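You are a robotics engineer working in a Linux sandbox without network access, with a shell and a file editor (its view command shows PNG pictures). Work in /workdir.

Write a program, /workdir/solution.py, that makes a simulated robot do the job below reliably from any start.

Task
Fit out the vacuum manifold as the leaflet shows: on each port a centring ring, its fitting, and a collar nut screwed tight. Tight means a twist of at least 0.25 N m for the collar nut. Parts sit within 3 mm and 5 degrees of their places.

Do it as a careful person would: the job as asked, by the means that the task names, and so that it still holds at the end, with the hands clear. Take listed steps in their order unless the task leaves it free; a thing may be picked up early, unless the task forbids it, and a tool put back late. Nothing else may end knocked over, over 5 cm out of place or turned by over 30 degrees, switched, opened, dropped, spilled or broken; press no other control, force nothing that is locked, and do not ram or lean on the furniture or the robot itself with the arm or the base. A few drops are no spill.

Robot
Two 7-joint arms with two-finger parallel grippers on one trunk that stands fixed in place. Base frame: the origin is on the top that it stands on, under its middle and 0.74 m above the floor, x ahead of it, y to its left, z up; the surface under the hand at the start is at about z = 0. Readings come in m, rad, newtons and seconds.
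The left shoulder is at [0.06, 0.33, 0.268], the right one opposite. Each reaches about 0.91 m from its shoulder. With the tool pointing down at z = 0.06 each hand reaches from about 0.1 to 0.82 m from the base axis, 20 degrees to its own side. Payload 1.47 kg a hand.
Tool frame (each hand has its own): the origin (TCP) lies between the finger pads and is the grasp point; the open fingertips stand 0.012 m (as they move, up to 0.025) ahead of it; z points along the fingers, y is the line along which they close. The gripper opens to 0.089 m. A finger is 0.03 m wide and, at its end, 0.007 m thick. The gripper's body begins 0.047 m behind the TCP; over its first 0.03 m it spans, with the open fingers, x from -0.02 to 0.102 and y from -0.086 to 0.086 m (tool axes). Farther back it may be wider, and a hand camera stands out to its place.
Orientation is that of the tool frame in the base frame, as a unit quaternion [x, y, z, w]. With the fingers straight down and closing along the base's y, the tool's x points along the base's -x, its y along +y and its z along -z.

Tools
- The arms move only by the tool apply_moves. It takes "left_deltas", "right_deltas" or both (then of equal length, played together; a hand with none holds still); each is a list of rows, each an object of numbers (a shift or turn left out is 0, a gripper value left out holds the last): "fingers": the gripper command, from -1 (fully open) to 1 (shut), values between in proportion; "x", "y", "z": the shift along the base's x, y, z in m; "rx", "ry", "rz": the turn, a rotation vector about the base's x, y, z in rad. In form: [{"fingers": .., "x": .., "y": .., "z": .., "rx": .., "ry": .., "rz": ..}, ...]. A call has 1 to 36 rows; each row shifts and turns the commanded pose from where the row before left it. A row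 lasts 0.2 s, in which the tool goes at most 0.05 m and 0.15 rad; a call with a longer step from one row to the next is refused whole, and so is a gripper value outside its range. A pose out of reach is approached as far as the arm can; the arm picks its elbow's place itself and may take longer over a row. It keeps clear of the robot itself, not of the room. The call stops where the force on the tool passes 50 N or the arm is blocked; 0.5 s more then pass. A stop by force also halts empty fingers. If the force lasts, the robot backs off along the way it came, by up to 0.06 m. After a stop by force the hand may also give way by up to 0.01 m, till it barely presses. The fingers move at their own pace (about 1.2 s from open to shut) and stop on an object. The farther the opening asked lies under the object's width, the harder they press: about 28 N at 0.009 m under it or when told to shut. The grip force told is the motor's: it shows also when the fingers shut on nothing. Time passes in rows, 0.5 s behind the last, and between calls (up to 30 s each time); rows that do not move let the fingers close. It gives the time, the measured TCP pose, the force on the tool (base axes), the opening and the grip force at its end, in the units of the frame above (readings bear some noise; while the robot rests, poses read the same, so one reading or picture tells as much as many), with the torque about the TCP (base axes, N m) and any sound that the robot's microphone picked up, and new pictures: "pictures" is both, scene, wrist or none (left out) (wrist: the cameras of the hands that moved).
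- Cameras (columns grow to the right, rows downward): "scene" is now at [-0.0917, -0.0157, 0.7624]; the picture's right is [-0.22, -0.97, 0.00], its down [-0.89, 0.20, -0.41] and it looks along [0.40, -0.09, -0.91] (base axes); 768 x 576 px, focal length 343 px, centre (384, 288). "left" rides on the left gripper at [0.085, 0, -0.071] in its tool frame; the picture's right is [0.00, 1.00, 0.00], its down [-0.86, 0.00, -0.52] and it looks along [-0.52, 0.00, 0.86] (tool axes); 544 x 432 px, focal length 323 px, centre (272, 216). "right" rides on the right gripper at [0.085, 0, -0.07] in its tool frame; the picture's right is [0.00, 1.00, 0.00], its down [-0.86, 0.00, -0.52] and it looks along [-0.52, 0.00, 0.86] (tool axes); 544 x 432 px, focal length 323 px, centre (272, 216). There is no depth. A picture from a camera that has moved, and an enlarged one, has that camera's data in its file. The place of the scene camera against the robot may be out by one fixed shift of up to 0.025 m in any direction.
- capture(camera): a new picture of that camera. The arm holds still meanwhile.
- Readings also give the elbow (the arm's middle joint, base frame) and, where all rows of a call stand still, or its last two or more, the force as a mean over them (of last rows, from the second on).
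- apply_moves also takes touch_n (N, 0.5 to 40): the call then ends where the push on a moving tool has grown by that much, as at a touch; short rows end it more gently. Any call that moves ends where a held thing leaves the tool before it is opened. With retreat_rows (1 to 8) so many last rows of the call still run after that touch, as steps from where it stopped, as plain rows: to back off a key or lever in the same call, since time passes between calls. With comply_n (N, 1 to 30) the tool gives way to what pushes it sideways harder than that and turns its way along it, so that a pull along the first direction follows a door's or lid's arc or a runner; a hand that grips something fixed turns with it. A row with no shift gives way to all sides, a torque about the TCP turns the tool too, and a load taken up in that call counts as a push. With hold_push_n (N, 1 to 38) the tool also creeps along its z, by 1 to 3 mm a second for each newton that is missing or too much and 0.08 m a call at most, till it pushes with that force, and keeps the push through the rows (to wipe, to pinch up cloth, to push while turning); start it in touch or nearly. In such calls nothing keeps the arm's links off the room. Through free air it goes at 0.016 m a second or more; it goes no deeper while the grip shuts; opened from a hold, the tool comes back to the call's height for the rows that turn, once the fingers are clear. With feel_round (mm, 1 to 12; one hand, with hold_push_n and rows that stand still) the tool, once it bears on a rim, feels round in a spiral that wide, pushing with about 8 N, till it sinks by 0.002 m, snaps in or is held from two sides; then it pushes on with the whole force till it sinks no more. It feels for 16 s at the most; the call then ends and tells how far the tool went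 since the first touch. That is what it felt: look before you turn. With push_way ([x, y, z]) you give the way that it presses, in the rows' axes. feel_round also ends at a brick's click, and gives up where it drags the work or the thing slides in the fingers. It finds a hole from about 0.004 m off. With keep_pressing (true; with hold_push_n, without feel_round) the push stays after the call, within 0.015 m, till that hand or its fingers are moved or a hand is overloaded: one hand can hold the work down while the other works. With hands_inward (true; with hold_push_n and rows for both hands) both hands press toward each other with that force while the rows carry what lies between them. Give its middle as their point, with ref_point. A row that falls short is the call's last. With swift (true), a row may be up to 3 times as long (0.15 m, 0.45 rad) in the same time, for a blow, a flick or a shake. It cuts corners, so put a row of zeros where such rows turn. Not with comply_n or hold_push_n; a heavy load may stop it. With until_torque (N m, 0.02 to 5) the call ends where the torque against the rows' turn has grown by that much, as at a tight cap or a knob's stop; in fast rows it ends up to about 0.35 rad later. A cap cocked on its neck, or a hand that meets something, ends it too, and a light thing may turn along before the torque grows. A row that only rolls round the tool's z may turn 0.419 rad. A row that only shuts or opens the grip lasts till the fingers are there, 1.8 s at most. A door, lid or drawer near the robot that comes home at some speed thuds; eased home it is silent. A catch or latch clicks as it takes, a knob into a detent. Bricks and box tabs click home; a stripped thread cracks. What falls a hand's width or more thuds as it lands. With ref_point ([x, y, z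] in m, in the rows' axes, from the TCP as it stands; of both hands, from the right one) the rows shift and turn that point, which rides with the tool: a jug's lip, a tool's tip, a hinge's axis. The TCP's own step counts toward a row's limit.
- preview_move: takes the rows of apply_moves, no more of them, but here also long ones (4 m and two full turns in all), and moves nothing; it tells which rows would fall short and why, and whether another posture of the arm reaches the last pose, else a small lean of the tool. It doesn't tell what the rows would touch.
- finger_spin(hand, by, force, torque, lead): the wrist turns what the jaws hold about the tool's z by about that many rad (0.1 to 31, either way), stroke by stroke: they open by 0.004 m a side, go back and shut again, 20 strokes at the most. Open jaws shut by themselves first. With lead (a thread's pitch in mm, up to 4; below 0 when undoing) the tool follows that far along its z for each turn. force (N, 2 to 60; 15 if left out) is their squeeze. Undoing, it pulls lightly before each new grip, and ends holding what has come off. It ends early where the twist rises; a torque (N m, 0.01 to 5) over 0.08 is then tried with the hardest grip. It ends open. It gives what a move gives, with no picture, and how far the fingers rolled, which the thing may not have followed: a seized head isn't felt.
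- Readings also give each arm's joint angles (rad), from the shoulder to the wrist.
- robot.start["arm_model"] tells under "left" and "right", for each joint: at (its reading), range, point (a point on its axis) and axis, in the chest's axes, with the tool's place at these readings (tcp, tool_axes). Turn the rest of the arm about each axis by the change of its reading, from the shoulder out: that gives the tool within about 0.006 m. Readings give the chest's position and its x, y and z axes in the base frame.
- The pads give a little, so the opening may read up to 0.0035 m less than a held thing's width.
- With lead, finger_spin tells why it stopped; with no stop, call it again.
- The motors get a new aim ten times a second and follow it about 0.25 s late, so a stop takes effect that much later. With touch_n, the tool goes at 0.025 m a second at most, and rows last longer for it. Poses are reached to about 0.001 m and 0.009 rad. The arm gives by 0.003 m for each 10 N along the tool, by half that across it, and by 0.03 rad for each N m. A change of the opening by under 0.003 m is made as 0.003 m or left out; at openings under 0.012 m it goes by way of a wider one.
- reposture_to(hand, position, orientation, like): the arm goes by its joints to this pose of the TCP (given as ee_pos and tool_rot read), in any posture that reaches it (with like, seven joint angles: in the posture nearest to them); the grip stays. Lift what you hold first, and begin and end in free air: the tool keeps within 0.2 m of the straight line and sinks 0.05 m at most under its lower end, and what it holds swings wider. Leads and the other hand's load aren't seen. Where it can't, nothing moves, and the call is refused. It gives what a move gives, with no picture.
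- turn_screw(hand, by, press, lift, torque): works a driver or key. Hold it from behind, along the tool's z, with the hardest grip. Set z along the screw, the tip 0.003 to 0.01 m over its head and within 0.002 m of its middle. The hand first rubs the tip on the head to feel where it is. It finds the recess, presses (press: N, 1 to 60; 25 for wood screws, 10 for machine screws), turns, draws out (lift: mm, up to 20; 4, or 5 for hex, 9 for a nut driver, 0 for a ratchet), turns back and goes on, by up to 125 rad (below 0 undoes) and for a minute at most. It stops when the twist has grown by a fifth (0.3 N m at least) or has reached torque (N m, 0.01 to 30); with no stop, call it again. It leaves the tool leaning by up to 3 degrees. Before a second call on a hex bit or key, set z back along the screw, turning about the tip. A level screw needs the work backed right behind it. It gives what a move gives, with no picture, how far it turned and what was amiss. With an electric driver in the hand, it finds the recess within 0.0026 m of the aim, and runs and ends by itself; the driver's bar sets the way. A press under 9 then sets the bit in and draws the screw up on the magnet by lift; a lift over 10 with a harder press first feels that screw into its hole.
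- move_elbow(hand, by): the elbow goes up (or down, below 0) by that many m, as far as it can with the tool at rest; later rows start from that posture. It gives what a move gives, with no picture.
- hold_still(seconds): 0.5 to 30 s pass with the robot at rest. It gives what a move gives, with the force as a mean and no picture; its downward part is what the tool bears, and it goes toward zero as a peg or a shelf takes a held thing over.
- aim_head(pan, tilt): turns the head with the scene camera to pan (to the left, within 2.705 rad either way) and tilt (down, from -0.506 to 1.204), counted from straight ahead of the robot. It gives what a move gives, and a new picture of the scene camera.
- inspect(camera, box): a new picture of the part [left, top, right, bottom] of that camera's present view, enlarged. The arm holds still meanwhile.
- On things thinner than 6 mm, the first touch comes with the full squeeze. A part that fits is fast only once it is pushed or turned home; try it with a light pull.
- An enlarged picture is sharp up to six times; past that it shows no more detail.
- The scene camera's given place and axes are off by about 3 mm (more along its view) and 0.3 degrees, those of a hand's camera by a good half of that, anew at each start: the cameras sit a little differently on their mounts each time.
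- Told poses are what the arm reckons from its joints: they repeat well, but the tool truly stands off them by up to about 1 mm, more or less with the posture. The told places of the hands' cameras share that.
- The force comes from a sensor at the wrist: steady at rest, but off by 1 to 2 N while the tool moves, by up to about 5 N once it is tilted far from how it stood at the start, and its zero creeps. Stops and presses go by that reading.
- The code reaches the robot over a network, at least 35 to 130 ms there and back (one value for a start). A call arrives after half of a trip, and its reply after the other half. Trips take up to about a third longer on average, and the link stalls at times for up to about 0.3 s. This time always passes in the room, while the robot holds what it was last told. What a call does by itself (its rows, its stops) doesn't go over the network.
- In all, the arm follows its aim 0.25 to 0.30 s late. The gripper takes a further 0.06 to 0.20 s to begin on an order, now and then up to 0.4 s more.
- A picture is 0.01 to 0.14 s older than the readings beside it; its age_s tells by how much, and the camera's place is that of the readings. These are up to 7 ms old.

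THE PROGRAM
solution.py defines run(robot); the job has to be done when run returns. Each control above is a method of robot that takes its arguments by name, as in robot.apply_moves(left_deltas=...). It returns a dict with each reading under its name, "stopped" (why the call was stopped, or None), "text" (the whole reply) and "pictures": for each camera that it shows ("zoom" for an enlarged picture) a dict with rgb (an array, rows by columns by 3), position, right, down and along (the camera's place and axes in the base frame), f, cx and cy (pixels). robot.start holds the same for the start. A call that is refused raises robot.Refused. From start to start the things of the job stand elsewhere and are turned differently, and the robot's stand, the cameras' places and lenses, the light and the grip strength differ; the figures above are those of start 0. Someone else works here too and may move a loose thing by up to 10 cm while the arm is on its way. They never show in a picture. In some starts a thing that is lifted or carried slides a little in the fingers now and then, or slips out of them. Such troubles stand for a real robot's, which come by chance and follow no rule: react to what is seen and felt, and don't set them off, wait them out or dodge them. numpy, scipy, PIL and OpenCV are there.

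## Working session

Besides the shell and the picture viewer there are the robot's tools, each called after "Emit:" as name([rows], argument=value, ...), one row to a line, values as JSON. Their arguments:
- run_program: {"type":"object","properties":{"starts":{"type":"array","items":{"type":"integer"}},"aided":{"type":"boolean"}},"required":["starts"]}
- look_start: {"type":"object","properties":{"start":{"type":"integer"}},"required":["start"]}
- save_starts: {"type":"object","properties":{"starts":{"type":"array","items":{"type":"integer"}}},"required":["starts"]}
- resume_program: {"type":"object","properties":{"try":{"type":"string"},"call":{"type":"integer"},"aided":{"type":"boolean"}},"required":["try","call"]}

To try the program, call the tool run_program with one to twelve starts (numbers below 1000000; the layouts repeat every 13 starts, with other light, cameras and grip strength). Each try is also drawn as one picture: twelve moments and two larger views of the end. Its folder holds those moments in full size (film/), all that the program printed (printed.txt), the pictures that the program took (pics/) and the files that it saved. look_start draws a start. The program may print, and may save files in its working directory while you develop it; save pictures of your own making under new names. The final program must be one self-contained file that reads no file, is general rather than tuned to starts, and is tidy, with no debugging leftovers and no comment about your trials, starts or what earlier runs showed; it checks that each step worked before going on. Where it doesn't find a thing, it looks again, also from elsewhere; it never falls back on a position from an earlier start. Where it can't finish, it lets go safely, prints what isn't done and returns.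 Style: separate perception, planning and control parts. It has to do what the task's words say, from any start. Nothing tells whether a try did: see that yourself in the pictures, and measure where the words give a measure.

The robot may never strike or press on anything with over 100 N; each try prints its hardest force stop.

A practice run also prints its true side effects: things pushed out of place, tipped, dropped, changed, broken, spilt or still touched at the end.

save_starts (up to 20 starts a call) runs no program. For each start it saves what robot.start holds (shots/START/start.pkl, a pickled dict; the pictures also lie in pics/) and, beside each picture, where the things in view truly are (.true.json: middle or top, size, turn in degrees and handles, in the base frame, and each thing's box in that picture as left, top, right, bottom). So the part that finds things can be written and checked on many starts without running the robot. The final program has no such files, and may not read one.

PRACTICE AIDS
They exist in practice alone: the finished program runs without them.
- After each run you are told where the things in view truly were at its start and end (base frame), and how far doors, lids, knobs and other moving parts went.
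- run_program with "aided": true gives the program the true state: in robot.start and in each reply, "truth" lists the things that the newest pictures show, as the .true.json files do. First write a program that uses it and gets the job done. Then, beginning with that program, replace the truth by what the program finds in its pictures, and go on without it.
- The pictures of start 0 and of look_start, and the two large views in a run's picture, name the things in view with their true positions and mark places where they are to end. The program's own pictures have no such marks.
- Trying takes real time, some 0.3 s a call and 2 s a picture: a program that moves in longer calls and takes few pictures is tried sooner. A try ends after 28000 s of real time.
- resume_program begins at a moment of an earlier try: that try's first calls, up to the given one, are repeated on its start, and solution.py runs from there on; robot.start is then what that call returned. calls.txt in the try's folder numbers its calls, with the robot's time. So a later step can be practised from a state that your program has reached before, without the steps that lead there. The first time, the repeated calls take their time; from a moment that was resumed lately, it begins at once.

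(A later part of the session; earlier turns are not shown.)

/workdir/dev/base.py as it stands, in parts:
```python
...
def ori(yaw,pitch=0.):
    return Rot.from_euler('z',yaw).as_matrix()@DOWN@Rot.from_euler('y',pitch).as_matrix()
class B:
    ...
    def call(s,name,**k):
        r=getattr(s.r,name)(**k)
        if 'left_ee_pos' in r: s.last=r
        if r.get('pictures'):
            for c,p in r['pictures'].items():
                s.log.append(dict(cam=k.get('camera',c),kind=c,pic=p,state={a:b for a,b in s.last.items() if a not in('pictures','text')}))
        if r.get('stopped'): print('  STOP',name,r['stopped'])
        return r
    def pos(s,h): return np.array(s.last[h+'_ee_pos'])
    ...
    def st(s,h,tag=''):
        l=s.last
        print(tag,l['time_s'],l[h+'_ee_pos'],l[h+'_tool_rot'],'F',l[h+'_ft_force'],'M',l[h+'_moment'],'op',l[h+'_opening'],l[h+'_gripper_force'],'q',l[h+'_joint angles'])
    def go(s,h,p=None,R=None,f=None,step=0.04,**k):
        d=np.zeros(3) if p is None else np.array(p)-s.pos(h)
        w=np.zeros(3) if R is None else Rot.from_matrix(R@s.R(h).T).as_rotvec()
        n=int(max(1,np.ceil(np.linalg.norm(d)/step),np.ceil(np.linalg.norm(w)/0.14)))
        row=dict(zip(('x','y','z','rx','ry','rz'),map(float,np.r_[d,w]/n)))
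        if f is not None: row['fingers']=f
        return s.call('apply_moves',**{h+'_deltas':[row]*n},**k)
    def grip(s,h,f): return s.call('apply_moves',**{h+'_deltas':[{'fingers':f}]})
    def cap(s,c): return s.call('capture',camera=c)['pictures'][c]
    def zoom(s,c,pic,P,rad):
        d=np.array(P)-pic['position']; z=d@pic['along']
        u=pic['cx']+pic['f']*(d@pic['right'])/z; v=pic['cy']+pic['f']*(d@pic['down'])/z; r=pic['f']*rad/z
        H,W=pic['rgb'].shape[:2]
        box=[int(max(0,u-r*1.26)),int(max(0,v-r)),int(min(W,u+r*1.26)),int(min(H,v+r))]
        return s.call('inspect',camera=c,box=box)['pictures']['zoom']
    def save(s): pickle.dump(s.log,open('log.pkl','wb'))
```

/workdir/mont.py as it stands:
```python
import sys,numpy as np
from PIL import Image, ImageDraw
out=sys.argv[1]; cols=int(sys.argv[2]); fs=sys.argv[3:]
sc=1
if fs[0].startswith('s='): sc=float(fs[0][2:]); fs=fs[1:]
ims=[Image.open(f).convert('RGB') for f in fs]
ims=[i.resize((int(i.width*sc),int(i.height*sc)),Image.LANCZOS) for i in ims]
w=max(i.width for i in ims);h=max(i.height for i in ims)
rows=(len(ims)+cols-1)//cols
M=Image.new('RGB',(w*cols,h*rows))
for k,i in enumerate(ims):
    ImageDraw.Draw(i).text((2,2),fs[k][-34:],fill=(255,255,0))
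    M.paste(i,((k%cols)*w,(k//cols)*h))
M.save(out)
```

View /workdir/view/a.png

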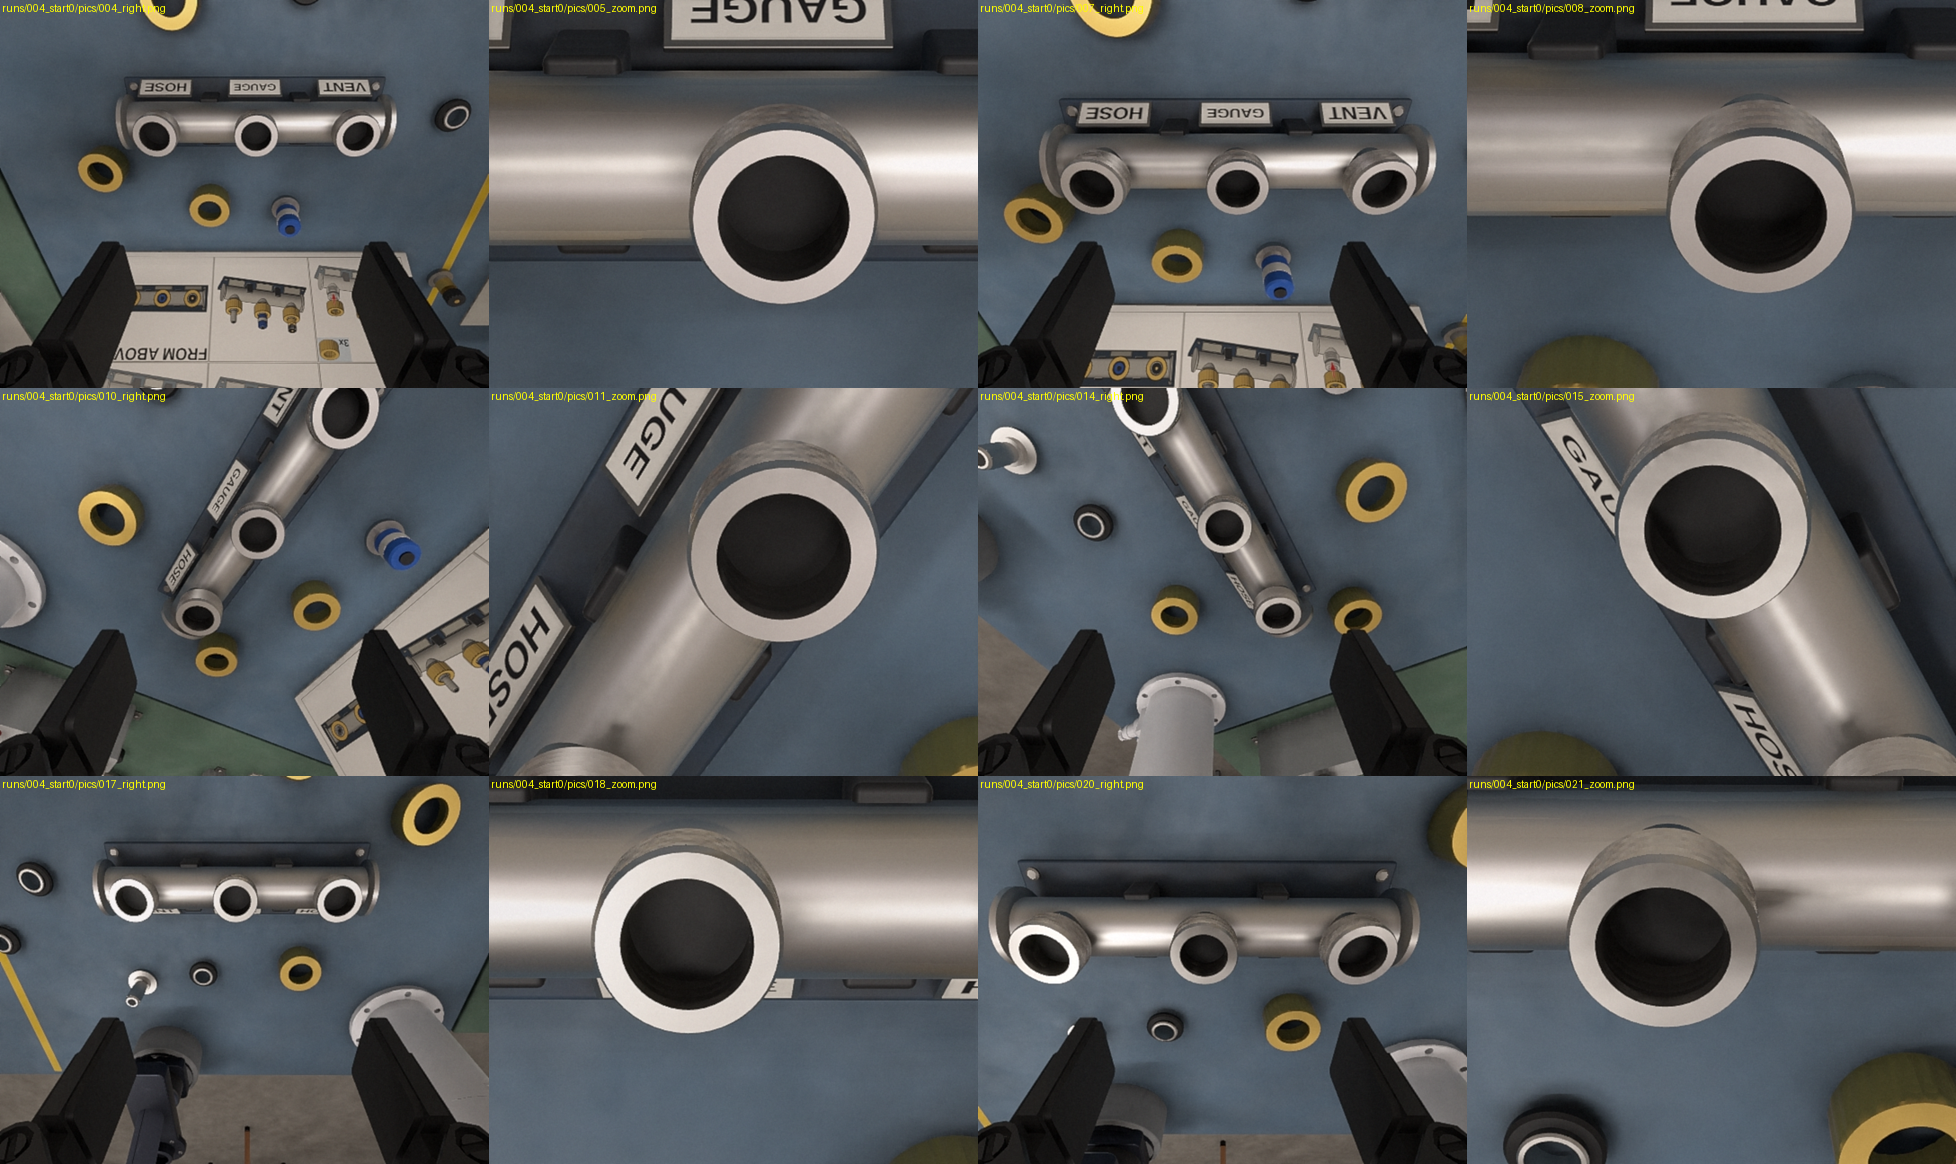

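View /workdir/view/b.png

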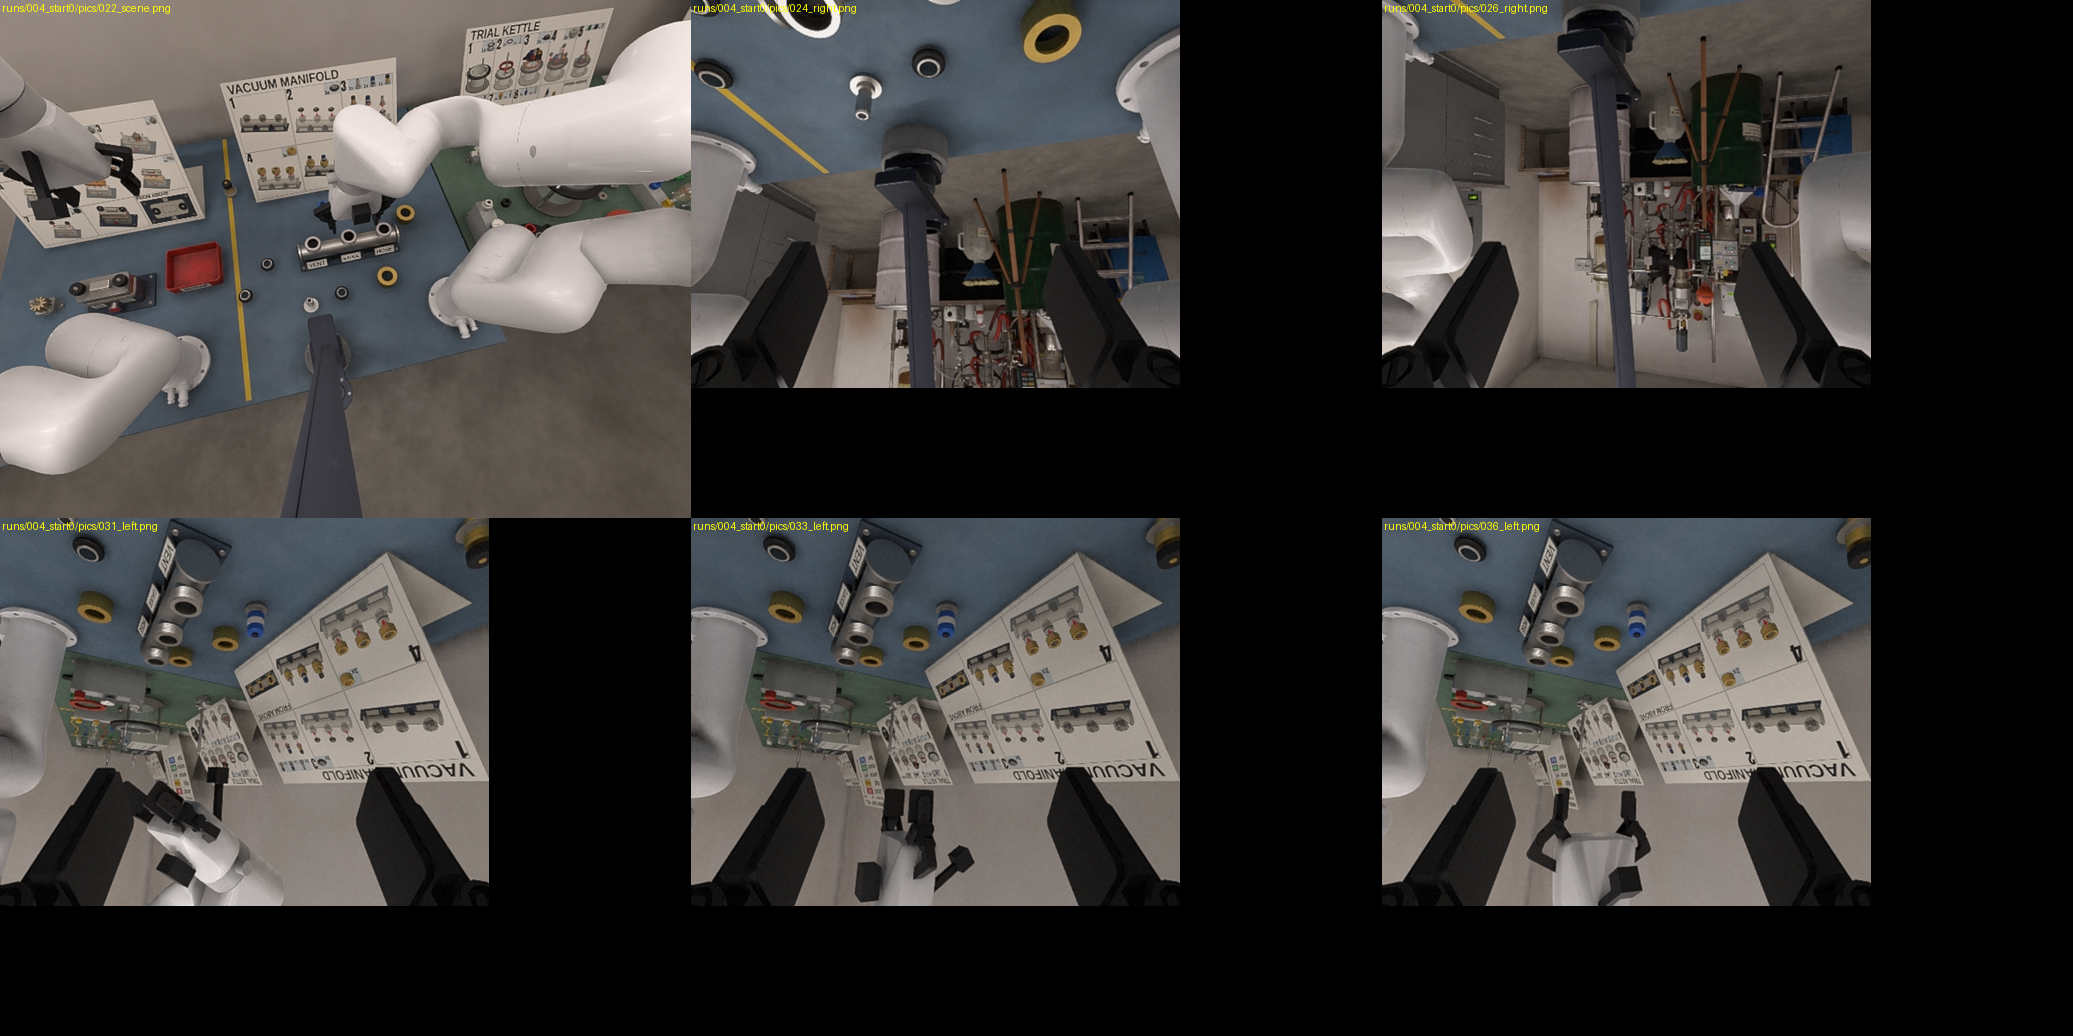

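```bash
cd /workdir; cat > dev/vis.py <<'EOF'
import numpy as np, cv2, pickle
from scipy.spatial.transform import Rotation as Rot
from scipy.optimize import least_squares
from scipy.ndimage import map_coordinates, gaussian_filter1d
def axes(p): return np.c_[p['right'],p['down'],p['along']]
def proj(p,P):
    d=(np.asarray(P)-p['position'])@axes(p)
    return np.stack([p['cx']+p['f']*d[...,0]/d[...,2],p['cy']+p['f']*d[...,1]/d[...,2]],-1)
def ray(p,uv):
    uv=np.asarray(uv,float)
    return np.stack([(uv[...,0]-p['cx'])/p['f'],(uv[...,1]-p['cy'])/p['f'],np.ones(uv.shape[:-1])],-1)@axes(p).T
def onz(p,uv,z):
    r=ray(p,uv); return p['position']+r*((z-p['position'][2])/r[...,2])[...,None]
def edges(p,c,r,pol,w,n=72):
    g=p['rgb'].astype(float).mean(2)
    a=np.arange(n)*2*np.pi/n; t=np.linspace(-w,w,61)
    D=np.c_[np.cos(a),np.sin(a),0*a]
    uv=proj(p,c+D[:,None]*(r+t)[None,:,None])
    v=map_coordinates(g,[uv[...,1]-.5,uv[...,0]-.5],order=1,cval=np.nan)
    d=pol*gaussian_filter1d(v,1.5,axis=1,order=1)
    ok=np.isfinite(d).all(1); d=d[ok]; D=D[ok]
    k=np.clip(d.argmax(1),1,59); i=np.arange(len(k))
    s=(d[i,k-1]-d[i,k+1])/(2*(d[i,k-1]-2*d[i,k]+d[i,k+1])-1e-9)
    return proj(p,c+D*(r+t[k]+np.clip(s,-1,1)*(t[1]-t[0]))[:,None])
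EOF
cat > dev/m1.py <<'EOF'
import sys; sys.path.insert(0,'dev')
from vis import *
L=pickle.load(open('runs/004_start0/log.pkl','rb'))[:12]
px=[(283,149),(282,208),(286,162),(273,153),(262,137),(250,198)]
A=np.zeros((3,3));b=np.zeros(3)
for e,u in zip(L[::2],px):
    r=ray(e['pic'],u); r/=np.linalg.norm(r); M=np.eye(3)-np.outer(r,r); A+=M; b+=M@e['pic']['position']
c=np.linalg.solve(A,b); print(c)
print(onz(L[0]['pic'],[(172,149),(396,149)],c[2]))
for e in L[::2]:
    R=Rot.from_quat(e['state']['right_tool_rot']).as_matrix(); p=e['pic']
    print(np.round(R.T@(p['position']-e['state']['right_ee_pos']),4),np.round(R.T@p['along'],4),np.round(R.T@p['right'],4))
obs=[]
for e in L[1::2]:
    p=e['pic']; cc=c.copy(); out=[]
    for r0,pol in((0.0125,1),(0.0178,-1)):
        r=r0
        for w in ((0.004,0.002,0.001) if pol>0 else (0.0012,0.0006)):
            uv=edges(p,cc,r,pol,w); P=onz(p,uv,c[2])
            s=least_squares(lambda x:np.hypot(*(P[:,:2]-x[:2]).T)-x[2],[*cc[:2],r],loss='cauchy',f_scale=2e-4)
            cc[:2]=s.x[:2]; r=s.x[2]
        print(np.round(s.x*1000,2),np.median(abs(s.fun))*1000)
        obs.append((p,uv[abs(s.fun)<2e-4],pol))
def res(x):
    o=[]
    for p,uv,pol in obs:
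        q=dict(p); Ax=axes(p); q['position']=p['position']+Ax@x[5:8]; A2=Ax@Rot.from_rotvec(x[8:11]).as_matrix(); q['right'],q['down'],q['along']=A2.T
        P=onz(q,uv,x[2]); o.append((np.hypot(*(P[:,:2]-x[:2]).T)-(x[3] if pol>0 else x[4]))/3e-4)
    return np.concatenate(o+[x[5:8]/0.002,x[8:11]/0.003])
s=least_squares(res,np.r_[c,0.0125,0.018,np.zeros(6)]); print(np.round(s.x*1000,2),s.fun.std()*.3)
EOF
python3 dev/m1.py
cat dev/base.py > solution.py; cat >> solution.py <<'EOF'
def run(robot):
    b=B(robot); h='right'
    try:
        b.go('left',[0.3,0.33,0.25])
        b.go('left',[0.3,0.33,0.25],ori(1.5)); b.st('left')
        b.go('left',[0.3,0.33,0.25],ori(3.0)); b.st('left')
        b.go('left',[0.3,0.2,0.25],ori(4.71)); b.st('left')
        b.go('left',[0.3,0.13,0.25],ori(4.71,-1.027)); b.st('left')
        cam=b.cap('left'); print(cam['position'],cam['along'])
        b.go(h,[0.3,-0.12,0.2],ori(0))
        T=cam['position']+cam['along']*0.33
        b.go(h,T,ori(0)); b.go(h,T,ori(-1.57)); 
        for f in (-1,-0.5,-0.1,0.2,0.5,0.8):
            b.grip(h,f); b.st(h,f'f{f}'); p=b.cap('left'); b.zoom('left',p,T-[0,0,0.0],0.06)
        b.zoom('left',p,T+[0,0,0.08],0.13)
        b.grip(h,-1);  b.zoom('left',p,T+[0,0,0.08],0.13)
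        b.go(h,T,ori(0)); b.zoom('left',p,T+[0,0,0.08],0.13)
        for P,z,f in (([0.143,-0.063],0.025,-0.2),([0.384,-0.065],0.05,0),([0.155,-0.183],0.03,-0.6),([0.129,0.017],0.05,0)):
            b.go(h,[*P,0.15],ori(0.6),f=f); b.go(h,[*P,0.08]); p=b.cap(h); b.zoom(h,p,[*P,0.02],0.04)
            b.go(h,[*P,z],step=0.015); b.st(h,'down')
            b.grip(h,1); b.st(h,'shut')
            b.go(h,[*P,0.15]); b.cap(h)
            b.go(h,T+[0,0,0.02],ori(-1.57)); p=b.cap('left'); b.zoom('left',p,T,0.04)
            b.go(h,T+[0,-0.03,0.0],ori(0)); 
            b.go(h,T+[0,-0.03,0.0],Rot.from_euler('x',1.1).as_matrix()@ori(0)); b.st(h,'tilted'); p=b.cap('left'); b.zoom('left',p,T,0.04)
            b.go(h,T,ori(0))
            b.go(h,[*P,0.15],ori(0.6)); b.go(h,[*P,z+0.01]); b.go(h,[*P,z-0.003],touch_n=3); b.st(h,'put'); b.grip(h,f); b.go(h,[*P,0.15])
    finally: b.save()
EOF
```

```text
[ 0.26029941 -0.10869058  0.07018552]
[[ 0.25923013 -0.19886481  0.07018552]
 [ 0.25932286 -0.01788419  0.07018552]]
[ 0.0853  0.0003 -0.0709] [-0.5182  0.0013  0.8553] [ 1.7e-03  1.0e+00 -6.0e-04]
[ 0.0852  0.0001 -0.0708] [-5.181e-01  1.000e-04  8.553e-01] [0. 1. 0.]
[ 0.0854 -0.     -0.0708] [-5.181e-01  5.000e-04  8.552e-01] [0.0026 1.     0.001 ]
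[ 0.0849 -0.0004 -0.0711] [-5.171e-01  3.000e-04  8.560e-01] [1.3e-03 1.0e+00 4.0e-04]
[ 0.0847 -0.0004 -0.0712] [-0.5166  0.001   0.8563] [ 1.9e-03  1.0e+00 -1.0e-04]
[ 0.0845  0.0003 -0.0711] [-0.5157 -0.0011  0.8568] [-7.e-04  1.e+00  9.e-04]
[ 262.06 -107.42   13.98] 0.021103344144951
[ 262.15 -107.34   17.61] 0.29001289968295585
[ 263.43 -107.59   14.19] 0.019715373160973486
[ 263.48 -107.02   17.89] 0.2916825899071818
[ 261.84 -109.47   14.08] 0.01919809708137571
[ 262.01 -109.13   17.6 ] 0.26154546151250374
[ 259.65 -109.81   14.09] 0.021611118663429282
[ 259.65 -109.05   17.61] 0.234054743582051
[ 259.01 -107.96   14.  ] 0.02036550838588249
[ 258.73 -107.25   18.19] 0.2739772841017715
[ 257.48 -107.58   14.27] 0.02338836409523405
[ 257.99 -107.33   18.01] 0.24428406907971503
[ 2.6045e+02 -1.0776e+02  7.4110e+01  1.3800e+01  1.7430e+01 -1.7000e-01
 -1.2900e+00  9.0000e-02 -3.8100e+00  3.9000e-01 -6.7000e-01] 0.25240667385502213
```

Emit:
run_program(starts=[0], aided=true)

```text
start 0: the program ran to its end; ended at 136 s after 116 calls; force stops 0; side effects: none; picture: runs/005_start0/film.png
truly, at the start (base frame, m): centring ring middle [0.143, -0.063, 0.007], turned -12.0 degrees; vent plug middle [0.516, 0.184, 0.024], turned 163.0 degrees; centring ring middle [0.189, 0.172, 0.007], turned 82.0 degrees; vacuum sensor middle [0.384, -0.065, 0.026], turned -140.0 degrees; centring ring middle [0.261, 0.108, 0.007], turned 3.0 degrees; hose nozzle middle [0.129, 0.017, 0.024], turned -1.0 degrees; collar nut middle [0.322, -0.283, 0.013], turned -104.0 degrees; collar nut middle [0.155, -0.183, 0.013], turned 109.0 degrees; collar nut middle [0.374, -0.162, 0.013], turned 107.0 degrees; leaflet middle [0.558, -0.095, 0.133],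 turned -90.0 degrees; stirrer gland middle [0.262, -0.469, 0.077], turned -90.0 degrees; stem thermometer middle [0.2, -0.469, 0.049], turned -90.0 degrees; scrap tray middle [0.29, 0.287, 0.018], turned -90.0 degrees; paddle stirrer middle [0.475, -0.565, 0.09], turned -90.0 degrees; hand nut middle [0.26, 0.426, 0.084], turned -90.0 degrees; gland cap middle [0.3, -0.58, 0.007], turned -90.0 degrees
truly, at the end (base frame, m): centring ring middle [0.142, -0.064, 0.007], turned -12.0 degrees; vent plug middle [0.516, 0.184, 0.024], turned 163.0 degrees; centring ring middle [0.189, 0.172, 0.007], turned 82.0 degrees; vacuum sensor middle [0.385, -0.065, 0.026], turned -140.0 degrees; centring ring middle [0.261, 0.108, 0.007], turned 3.0 degrees; hose nozzle middle [0.13, 0.018, 0.024], turned -1.0 degrees; collar nut middle [0.322, -0.283, 0.013], turned -104.0 degrees; collar nut middle [0.155, -0.183, 0.013], turned 109.0 degrees; collar nut middle [0.374, -0.162, 0.013], turned 107.0 degrees; scrap tray middle [0.29, 0.287, 0.018], turned -90.0 degrees; hand nut middle [0.26, 0.426, 0.084], turned -90.0 degrees; leaflet middle [0.558, -0.095, 0.133], turned -90.0 degrees; pump cover middle [0.26, 0.472, 0.077], turned -90.0 degrees; bearing plate middle [0.26, 0.472, 0.061], turned -90.0 degrees; hand nut middle [0.26, 0.518, 0.084], turned -90.0 degrees; leaflet middle [0.539, 0.472, 0.133], turned -90.0 degrees
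 0.372, -2.265]
down 62.8 [0.3843, -0.0649, 0.0501] [-0.297, 0.955, 0.0, -0.004] F [0.3, -0.1, 0.0] M [0.02, 0.02, -0.01] op 0.0443 0.1 q [2.484, -0.723, -1.792, 2.351, -0.974, 0.892, -2.372]
shut 64.2 [0.3841, -0.0651, 0.0499] [-0.297, 0.955, -0.001, -0.003] F [0.2, -0.2, 0.2] M [0.0, 0.01, 0.0] op 0.0266 27.6 q [2.484, -0.723, -1.794, 2.353, -0.976, 0.89, -2.372]
tilted 74.6 [0.3011, -0.1257, 0.2157] [-0.002, 0.853, 0.523, 0.003] F [-0.2, -0.1, -1.8] M [0.1, 0.03, -0.03] op 0.0266 28.2 q [1.211, -1.749, -1.545, 2.96, -0.911, 0.836, -2.33]
  STOP apply_moves stopped in row 1 (right hand): the force on the tool changed by as much as was asked; the commanded pose now lies on the row's line, as far along as the tool got
put 81.2 [0.3848, -0.0655, 0.0499] [-0.294, 0.956, 0.002, -0.001] F [0.5, -0.4, 0.2] M [-0.02, 0.01, 0.0] op 0.0266 27.9 q [2.44, -0.876, -1.726, 2.34, -1.107, 1.009, -2.293]
down 88.3 [0.1549, -0.1826, 0.03] [-0.298, 0.954, 0.001, -0.001] F [0.1, -0.2, 0.0] M [0.03, 0.02, 0.0] op 0.0709 0.0 q [1.761, -1.616, -1.518, 3.161, -1.515, 1.614, -1.967]
shut 90.2 [0.1551, -0.1826, 0.0301] [-0.298, 0.954, 0.0, 0.0] F [0.0, -0.3, 0.0] M [0.02, 0.03, 0.01] op 0.0497 28.1 q [1.761, -1.614, -1.517, 3.163, -1.515, 1.613, -1.965]
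tilted 100.8 [0.301, -0.125, 0.2152] [-0.002, 0.854, 0.521, 0.0] F [0.4, -0.1, -1.9] M [0.01, 0.07, 0.05] op 0.0497 27.5 q [1.227, -1.904, -1.583, 2.937, -1.038, 0.965, -2.234]
put 107.0 [0.1545, -0.1832, 0.0304] [-0.296, 0.955, -0.002, -0.001] F [0.4, 0.0, -1.6] M [0.0, 0.05, 0.01] op 0.0497 27.6 q [1.765, -1.567, -1.491, 3.161, -1.489, 1.571, -1.958]
down 113.8 [0.1287, 0.0174, 0.0493] [-0.296, 0.955, -0.001, -0.002] F [-0.2, -0.2, 0.0] M [0.04, -0.05, 0.01] op 0.0439 0.2 q [2.899, -1.08, -1.559, 2.548, -1.265, 1.176, -1.494]
shut 115.5 [0.1285, 0.0167, 0.0499] [-0.295, 0.956, -0.001, -0.002] F [0.3, -0.7, 2.2] M [0.07, 0.04, 0.0] op 0.0155 27.9 q [2.896, -1.08, -1.555, 2.55, -1.264, 1.176, -1.496]
tilted 125.9 [0.3009, -0.1259, 0.2145] [0.001, 0.852, 0.523, -0.002] F [-0.1, -0.3, -1.5] M [0.07, 0.03, -0.01] op 0.0155 27.7 q [1.216, -1.944, -1.602, 2.936, -1.066, 0.997, -2.218]
  STOP apply_moves stopped in row 1 (right hand): the force on the tool changed by as much as was asked; the commanded pose now lies on the row's line, as far along as the tool got
put 132.9 [0.1297, 0.0174, 0.0502] [-0.297, 0.955, 0.001, -0.001] F [0.3, -0.2, 0.3] M [0.01, 0.02, 0.0] op 0.0155 27.7 q [2.883, -0.492, -1.604, 2.608, -0.822, 0.695, -1.777]
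```

```bash
cd /workdir; head -20 runs/005_start0/printed.txt | cut -c1-230; ls runs/005_start0/pics/*zoom.png | head -9 | xargs python3 mont.py view/a.png 3 s=1;  ls runs/005_start0/pics/*zoom.png | tail -n +10 | xargs python3 mont.py view/b.png 3 s=1
```

```text
 5.2 [0.3002, 0.3301, 0.2506] [-0.683, 0.73, 0.002, 0.001] F [0.3, -0.1, 0.2] M [0.02, 0.03, 0.0] op 0.0889 0.1 q [0.017, -0.855, -0.012, 2.655, -0.012, 1.344, -1.625]
 8.0 [0.3001, 0.33, 0.249] [0.997, -0.074, 0.001, 0.001] F [0.4, 0.0, 0.6] M [0.01, 0.05, 0.0] op 0.0889 0.1 q [-0.375, -0.899, 0.279, 2.655, 0.223, 1.368, -0.393]
 11.3 [0.3002, 0.2002, 0.2502] [0.708, 0.706, 0.001, -0.001] F [-0.2, 0.4, 0.4] M [-0.06, -0.04, 0.0] op 0.0889 0.0 q [-0.712, -1.187, 0.789, 2.517, 0.717, 1.648, 1.286]
 13.5 [0.3004, 0.1296, 0.2505] [0.616, 0.615, -0.348, 0.349] F [-0.1, 0.0, 0.7] M [0.1, -0.01, 0.01] op 0.0889 0.1 q [-0.614, -0.86, 0.506, 2.834, 1.309, 1.695, 0.963]
[0.3006 0.2344 0.2133] [ 9.0e-04 -1.0e+00  4.2e-03]
f-1 19.8 [0.3012, -0.0961, 0.2142] [0.706, 0.708, 0.004, 0.0] F [0.5, -0.3, 0.0] M [0.05, 0.06, 0.0] op 0.0889 0.1 q [1.148, -0.478, -0.342, 2.512, -0.176, 1.084, -0.649]
f-0.5 21.1 [0.3012, -0.0961, 0.2141] [0.706, 0.708, 0.004, 0.0] F [0.5, -0.3, 0.0] M [0.05, 0.06, 0.0] op 0.067 0.1 q [1.148, -0.478, -0.342, 2.512, -0.176, 1.084, -0.649]
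f-0.1 22.5 [0.3012, -0.0961, 0.2141] [0.706, 0.708, 0.004, 0.0] F [0.4, -0.4, 0.0] M [0.05, 0.06, 0.0] op 0.049 0.0 q [1.148, -0.478, -0.342, 2.512, -0.176, 1.084, -0.649]
f0.2 23.8 [0.3012, -0.0961, 0.2141] [0.706, 0.708, 0.004, 0.0] F [0.5, -0.4, 0.1] M [0.06, 0.06, 0.0] op 0.036 0.0 q [1.148, -0.478, -0.342, 2.512, -0.176, 1.084, -0.649]
f0.5 24.9 [0.3012, -0.0961, 0.2141] [0.706, 0.708, 0.004, 0.0] F [0.4, -0.4, 0.1] M [0.06, 0.06, 0.0] op 0.022 0.1 q [1.148, -0.478, -0.342, 2.512, -0.176, 1.084, -0.649]
f0.8 26.3 [0.3012, -0.0961, 0.214] [0.706, 0.708, 0.003, -0.001] F [0.4, -0.3, 0.1] M [0.06, 0.05, 0.0] op 0.0079 0.0 q [1.148, -0.478, -0.342, 2.512, -0.176, 1.084, -0.649]
down 35.8 [0.1439, -0.0635, 0.0241] [-0.295, 0.956, -0.001, -0.001] F [0.1, -0.5, 0.3] M [0.07, 0.0, 0.0] op 0.0529 0.1 q [1.812, -0.159, -0.614, 2.916, -0.26, 0.368, -2.293]
shut 37.2 [0.1437, -0.063, 0.0252] [-0.294, 0.956, -0.001, 0.0] F [0.4, -0.5, 2.4] M [0.02, 0.08, -0.01] op 0.0245 27.8 q [1.808, -0.164, -0.611, 2.916, -0.264, 0.374, -2.29]
tilted 47.9 [0.3004, -0.1252, 0.2142] [0.0, 0.853, 0.522, 0.0] F [0.1, -0.3, -0.6] M [0.03, 0.06, 0.01] op 0.0245 27.5 q [1.154, -1.396, -1.363, 3.012, -0.407, 0.611, -2.681]
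  STOP apply_moves stopped in row 1 (right hand): the force on the tool changed by as much as was asked; the commanded pose now lies on the row's line, as far along as the tool got
put 54.5 [0.1435, -0.0626, 0.0252] [-0.296, 0.955, 0.001, 0.002] F [0.2, -0.4, 0.8] M [0.02, 0.07, 0.0] op 0.0245 27.9 q [1.869, -0.171, -0.681, 2.916, -0.304, 0.372, -2.265]
down 62.8 [0.3843, -0.0649, 0.0501] [-0.297, 0.955, 0.0, -0.004] F [0.3, -0.1, 0.0] M [0.02, 0.02, -0.01] op 0.0443 0.1 q [2.484, -0.723, -1.792, 2.351, -0.974, 0.892, -2.372]
shut 64.2 [0.3841, -0.0651, 0.0499] [-0.297, 0.955, -0.001, -0.003] F [0.2, -0.2, 0.2] M [0.0, 0.01, 0.0] op 0.0266 27.6 q [2.484, -0.723, -1.794, 2.353, -0.976, 0.89, -2.372]
tilted 74.6 [0.3011, -0.1257, 0.2157] [-0.002, 0.853, 0.523, 0.003] F [-0.2, -0.1, -1.8] M [0.1, 0.03, -0.03] op 0.0266 28.2 q [1.211, -1.749, -1.545, 2.96, -0.911, 0.836, -2.33]
  STOP apply_moves stopped in row 1 (right hand): the force on the tool changed by as much as was asked; the commanded pose now lies on the row's line, as far along as the tool got
```

View /workdir/view/a.png

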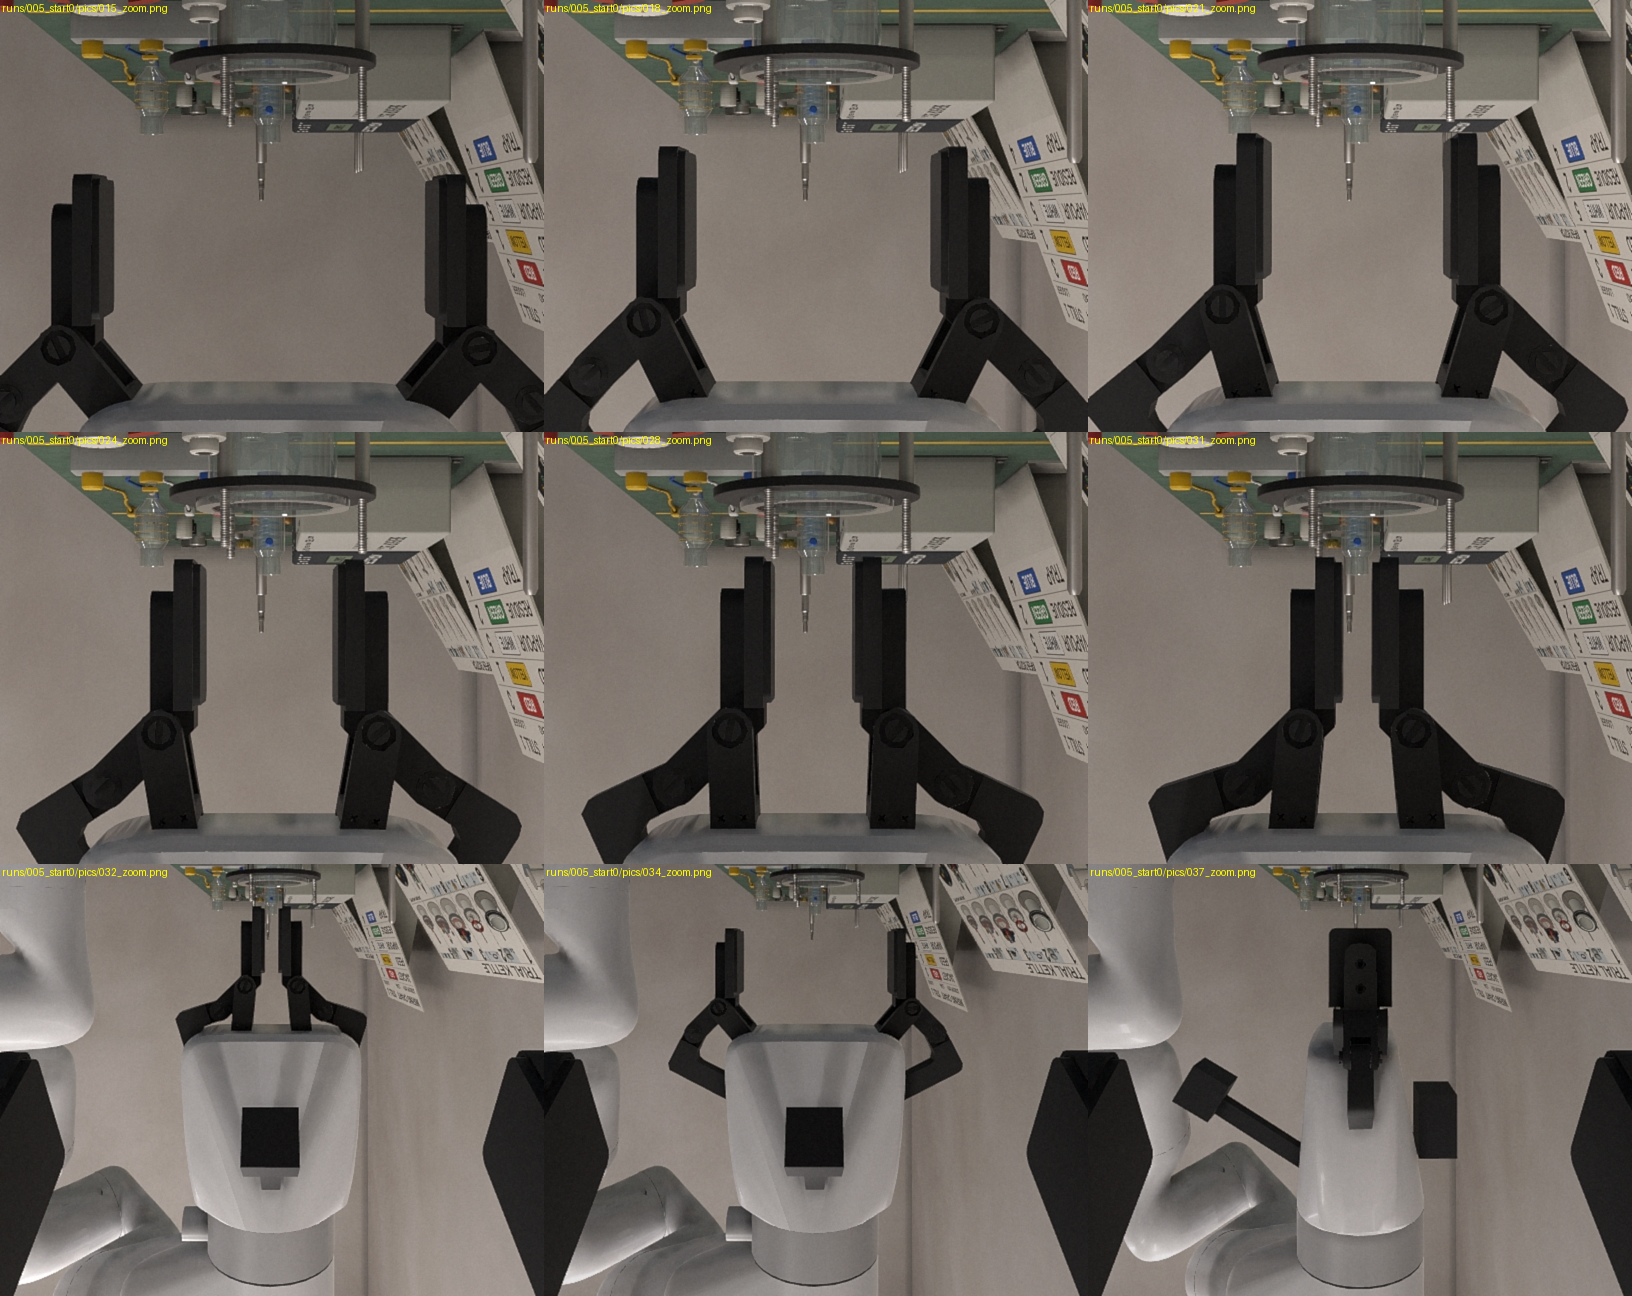

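View /workdir/view/b.png

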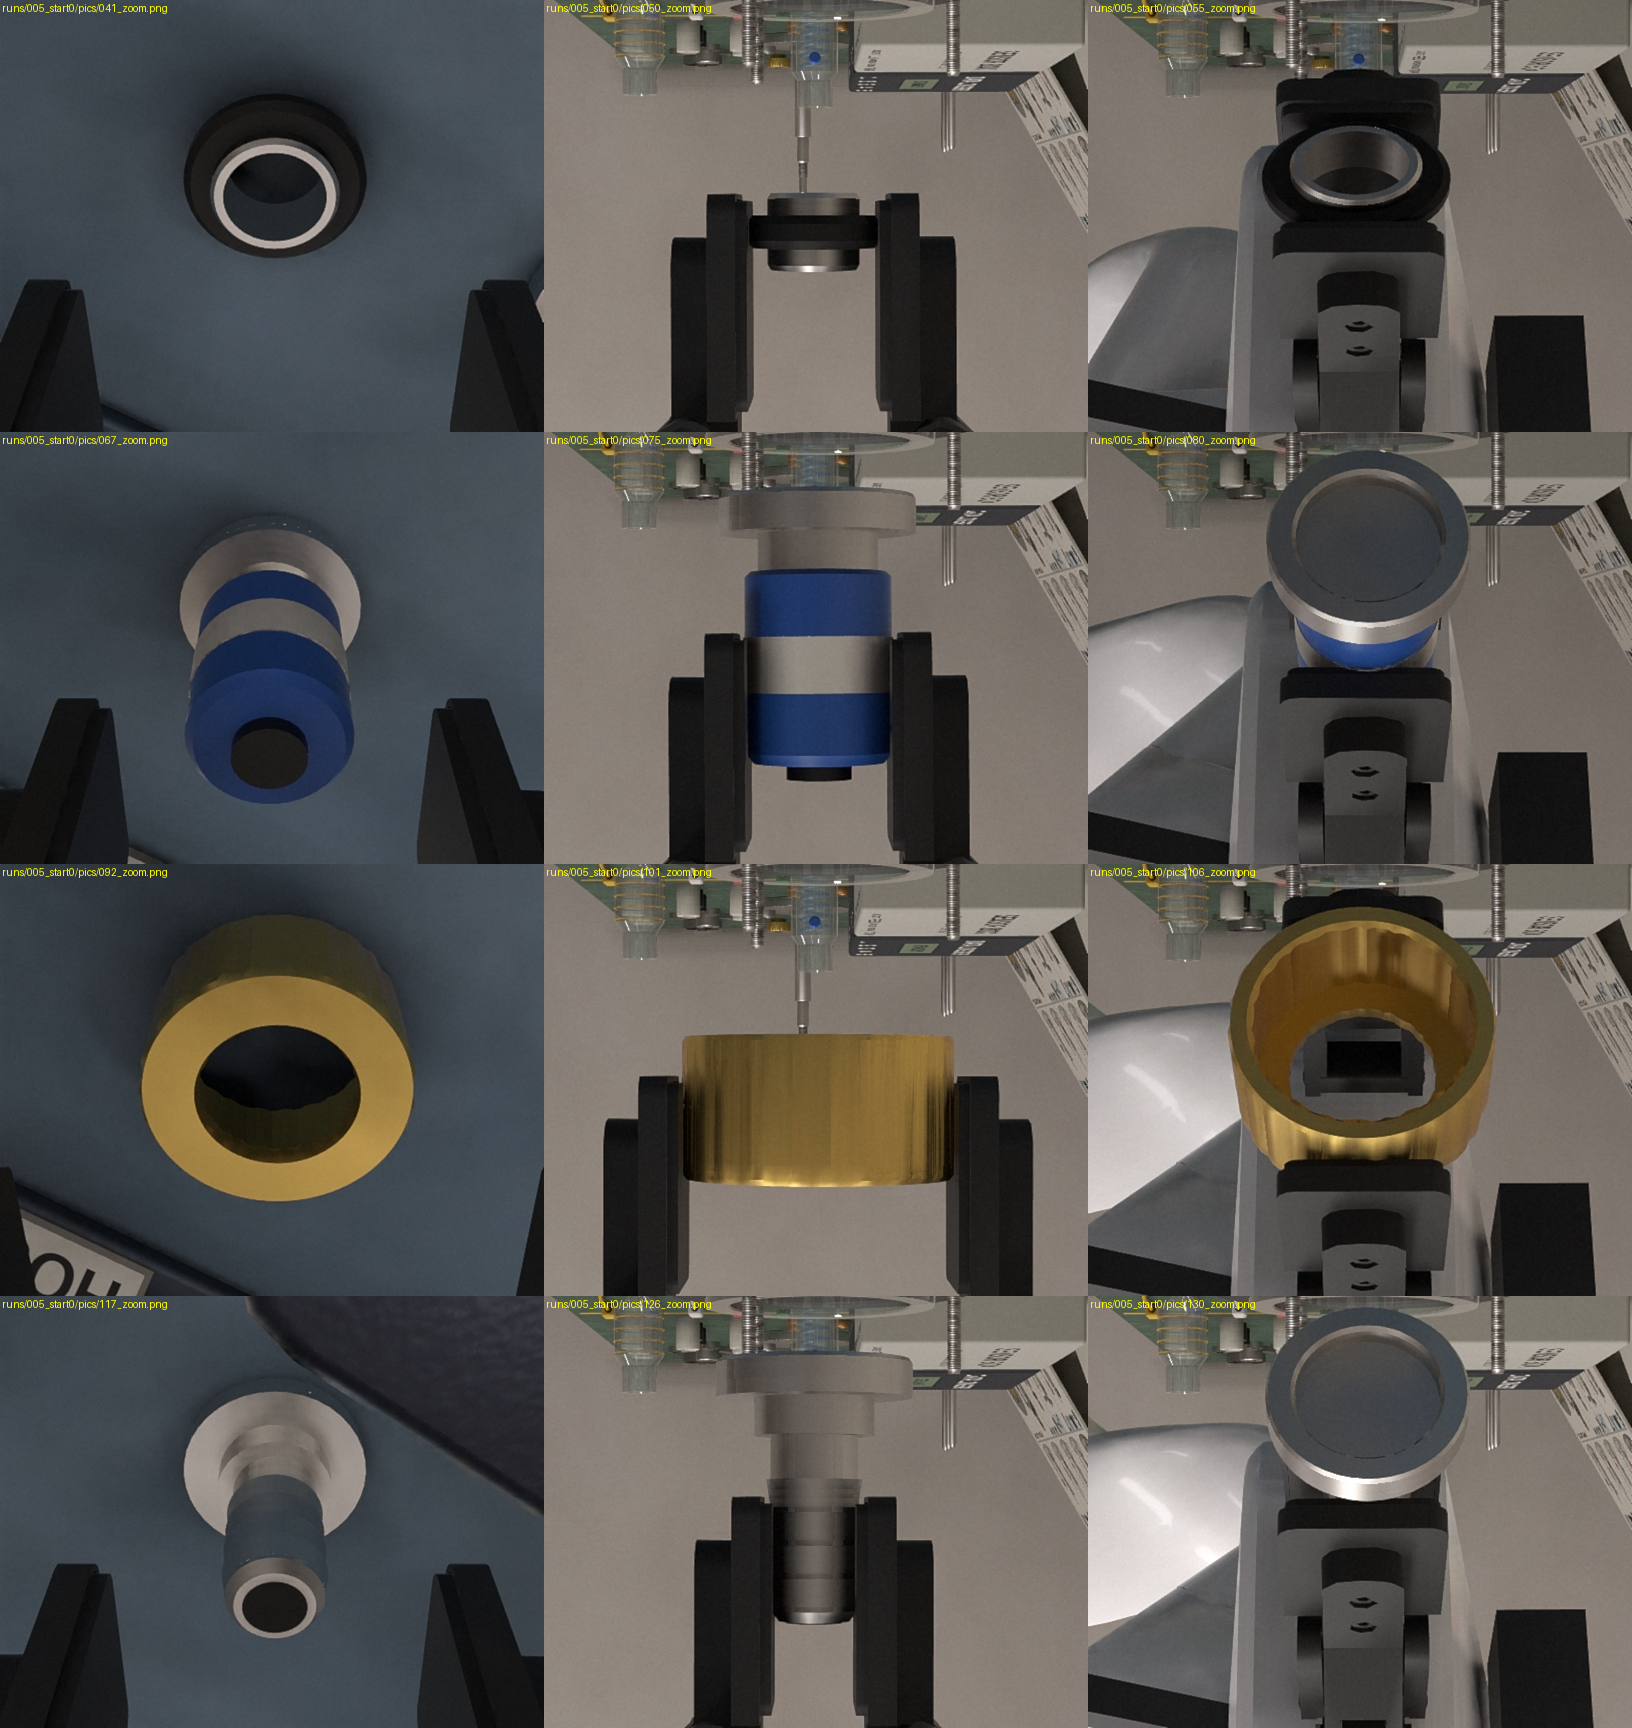

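```bash
cd /workdir; cat >> dev/base.py <<'EOF'
    def fine(s,h,p,R,tol=0.0002):
        for i in range(4):
            s.go(h,p,R); e=s.pos(h)-p
            print('   fine',np.round(e*1000,1),np.round(Rot.from_matrix(R@s.R(h).T).as_rotvec()*1000))
            if np.linalg.norm(e[:2])<tol: break
    def tr(s,h,near):
        s.cap(h)
        r=s.r.capture(camera=h)
        print('  TRUTH',[(t['name'],t['centre'],t['yaw'],t['tilt'],t['foot_top_z']) for t in r.get('truth',[]) if np.linalg.norm(np.array(t['centre'][:2])-near[:2])<0.03])
def fg(w): return float(1-2*w/0.0889)
EOF
cat dev/base.py > solution.py; cat >> solution.py <<'EOF'
def run(robot):
    b=B(robot); h='right'
    try:
        b.go('left',[0.3,0.33,0.25])
        b.go('left',[0.3,0.33,0.25],ori(1.5))
        b.go('left',[0.3,0.33,0.25],ori(3.0))
        b.go('left',[0.3,0.2,0.25],ori(4.71))
        b.go('left',[0.36,0.1,0.16],ori(4.3,-0.85)); b.st('left')
        Q=np.array([0.26045,-0.10776]); R=ori(0)
        def side():
            p=b.cap('left'); b.zoom('left',p,[*Q,0.09],0.05)
        for P,z,w0,w1,zp in (([0.143,-0.063],0.028,0.05,0.033,0.070),([0.384,-0.065],0.055,0.045,0,0.080),([0.374,-0.162],0.030,0.07,0,0.064)):
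            b.go(h,[*P,0.15],R,f=fg(w0)); b.go(h,[*P,z+0.01]); b.fine(h,np.array([*P,z]),R); b.st(h,'down')
            b.grip(h,fg(w1)); b.st(h,'shut')
            b.go(h,[*P,0.18]); p=b.cap(h); b.zoom(h,p,b.pos(h)-[0,0,z-0.015],0.035); b.st(h,'up'); b.tr(h,P)
            b.go(h,[*Q,0.18]); b.fine(h,np.array([*Q,0.17]),R); b.cap(h)
            b.go(h,[*Q,z+zp+0.015],touch_n=4); b.fine(h,np.array([*Q,z+zp+0.013]),R); b.cap(h); side(); b.tr(h,Q)
            b.go(h,[*Q,z+zp-0.003],touch_n=3,step=0.001); b.st(h,'touch'); side(); b.tr(h,Q)
            if w0<0.06:
                b.grip(h,fg(w0)); b.go(h,[*Q,0.17]); b.tr(h,Q); side()
        for i in range(3):
            r=b.call('apply_moves',right_deltas=[{'rz':-0.2}]*5,hold_push_n=5,until_torque=0.3); b.st(h,'turn'); b.tr(h,Q)
        side()
        for i in range(6):
            r=b.call('finger_spin',hand=h,by=4.0,force=30,torque=0.35,lead=2.0); print(r['text']); b.st(h,'spin'); b.tr(h,Q); side()
            if r['stopped']: break
    finally: b.save()
EOF
```

```text
(no output)
```

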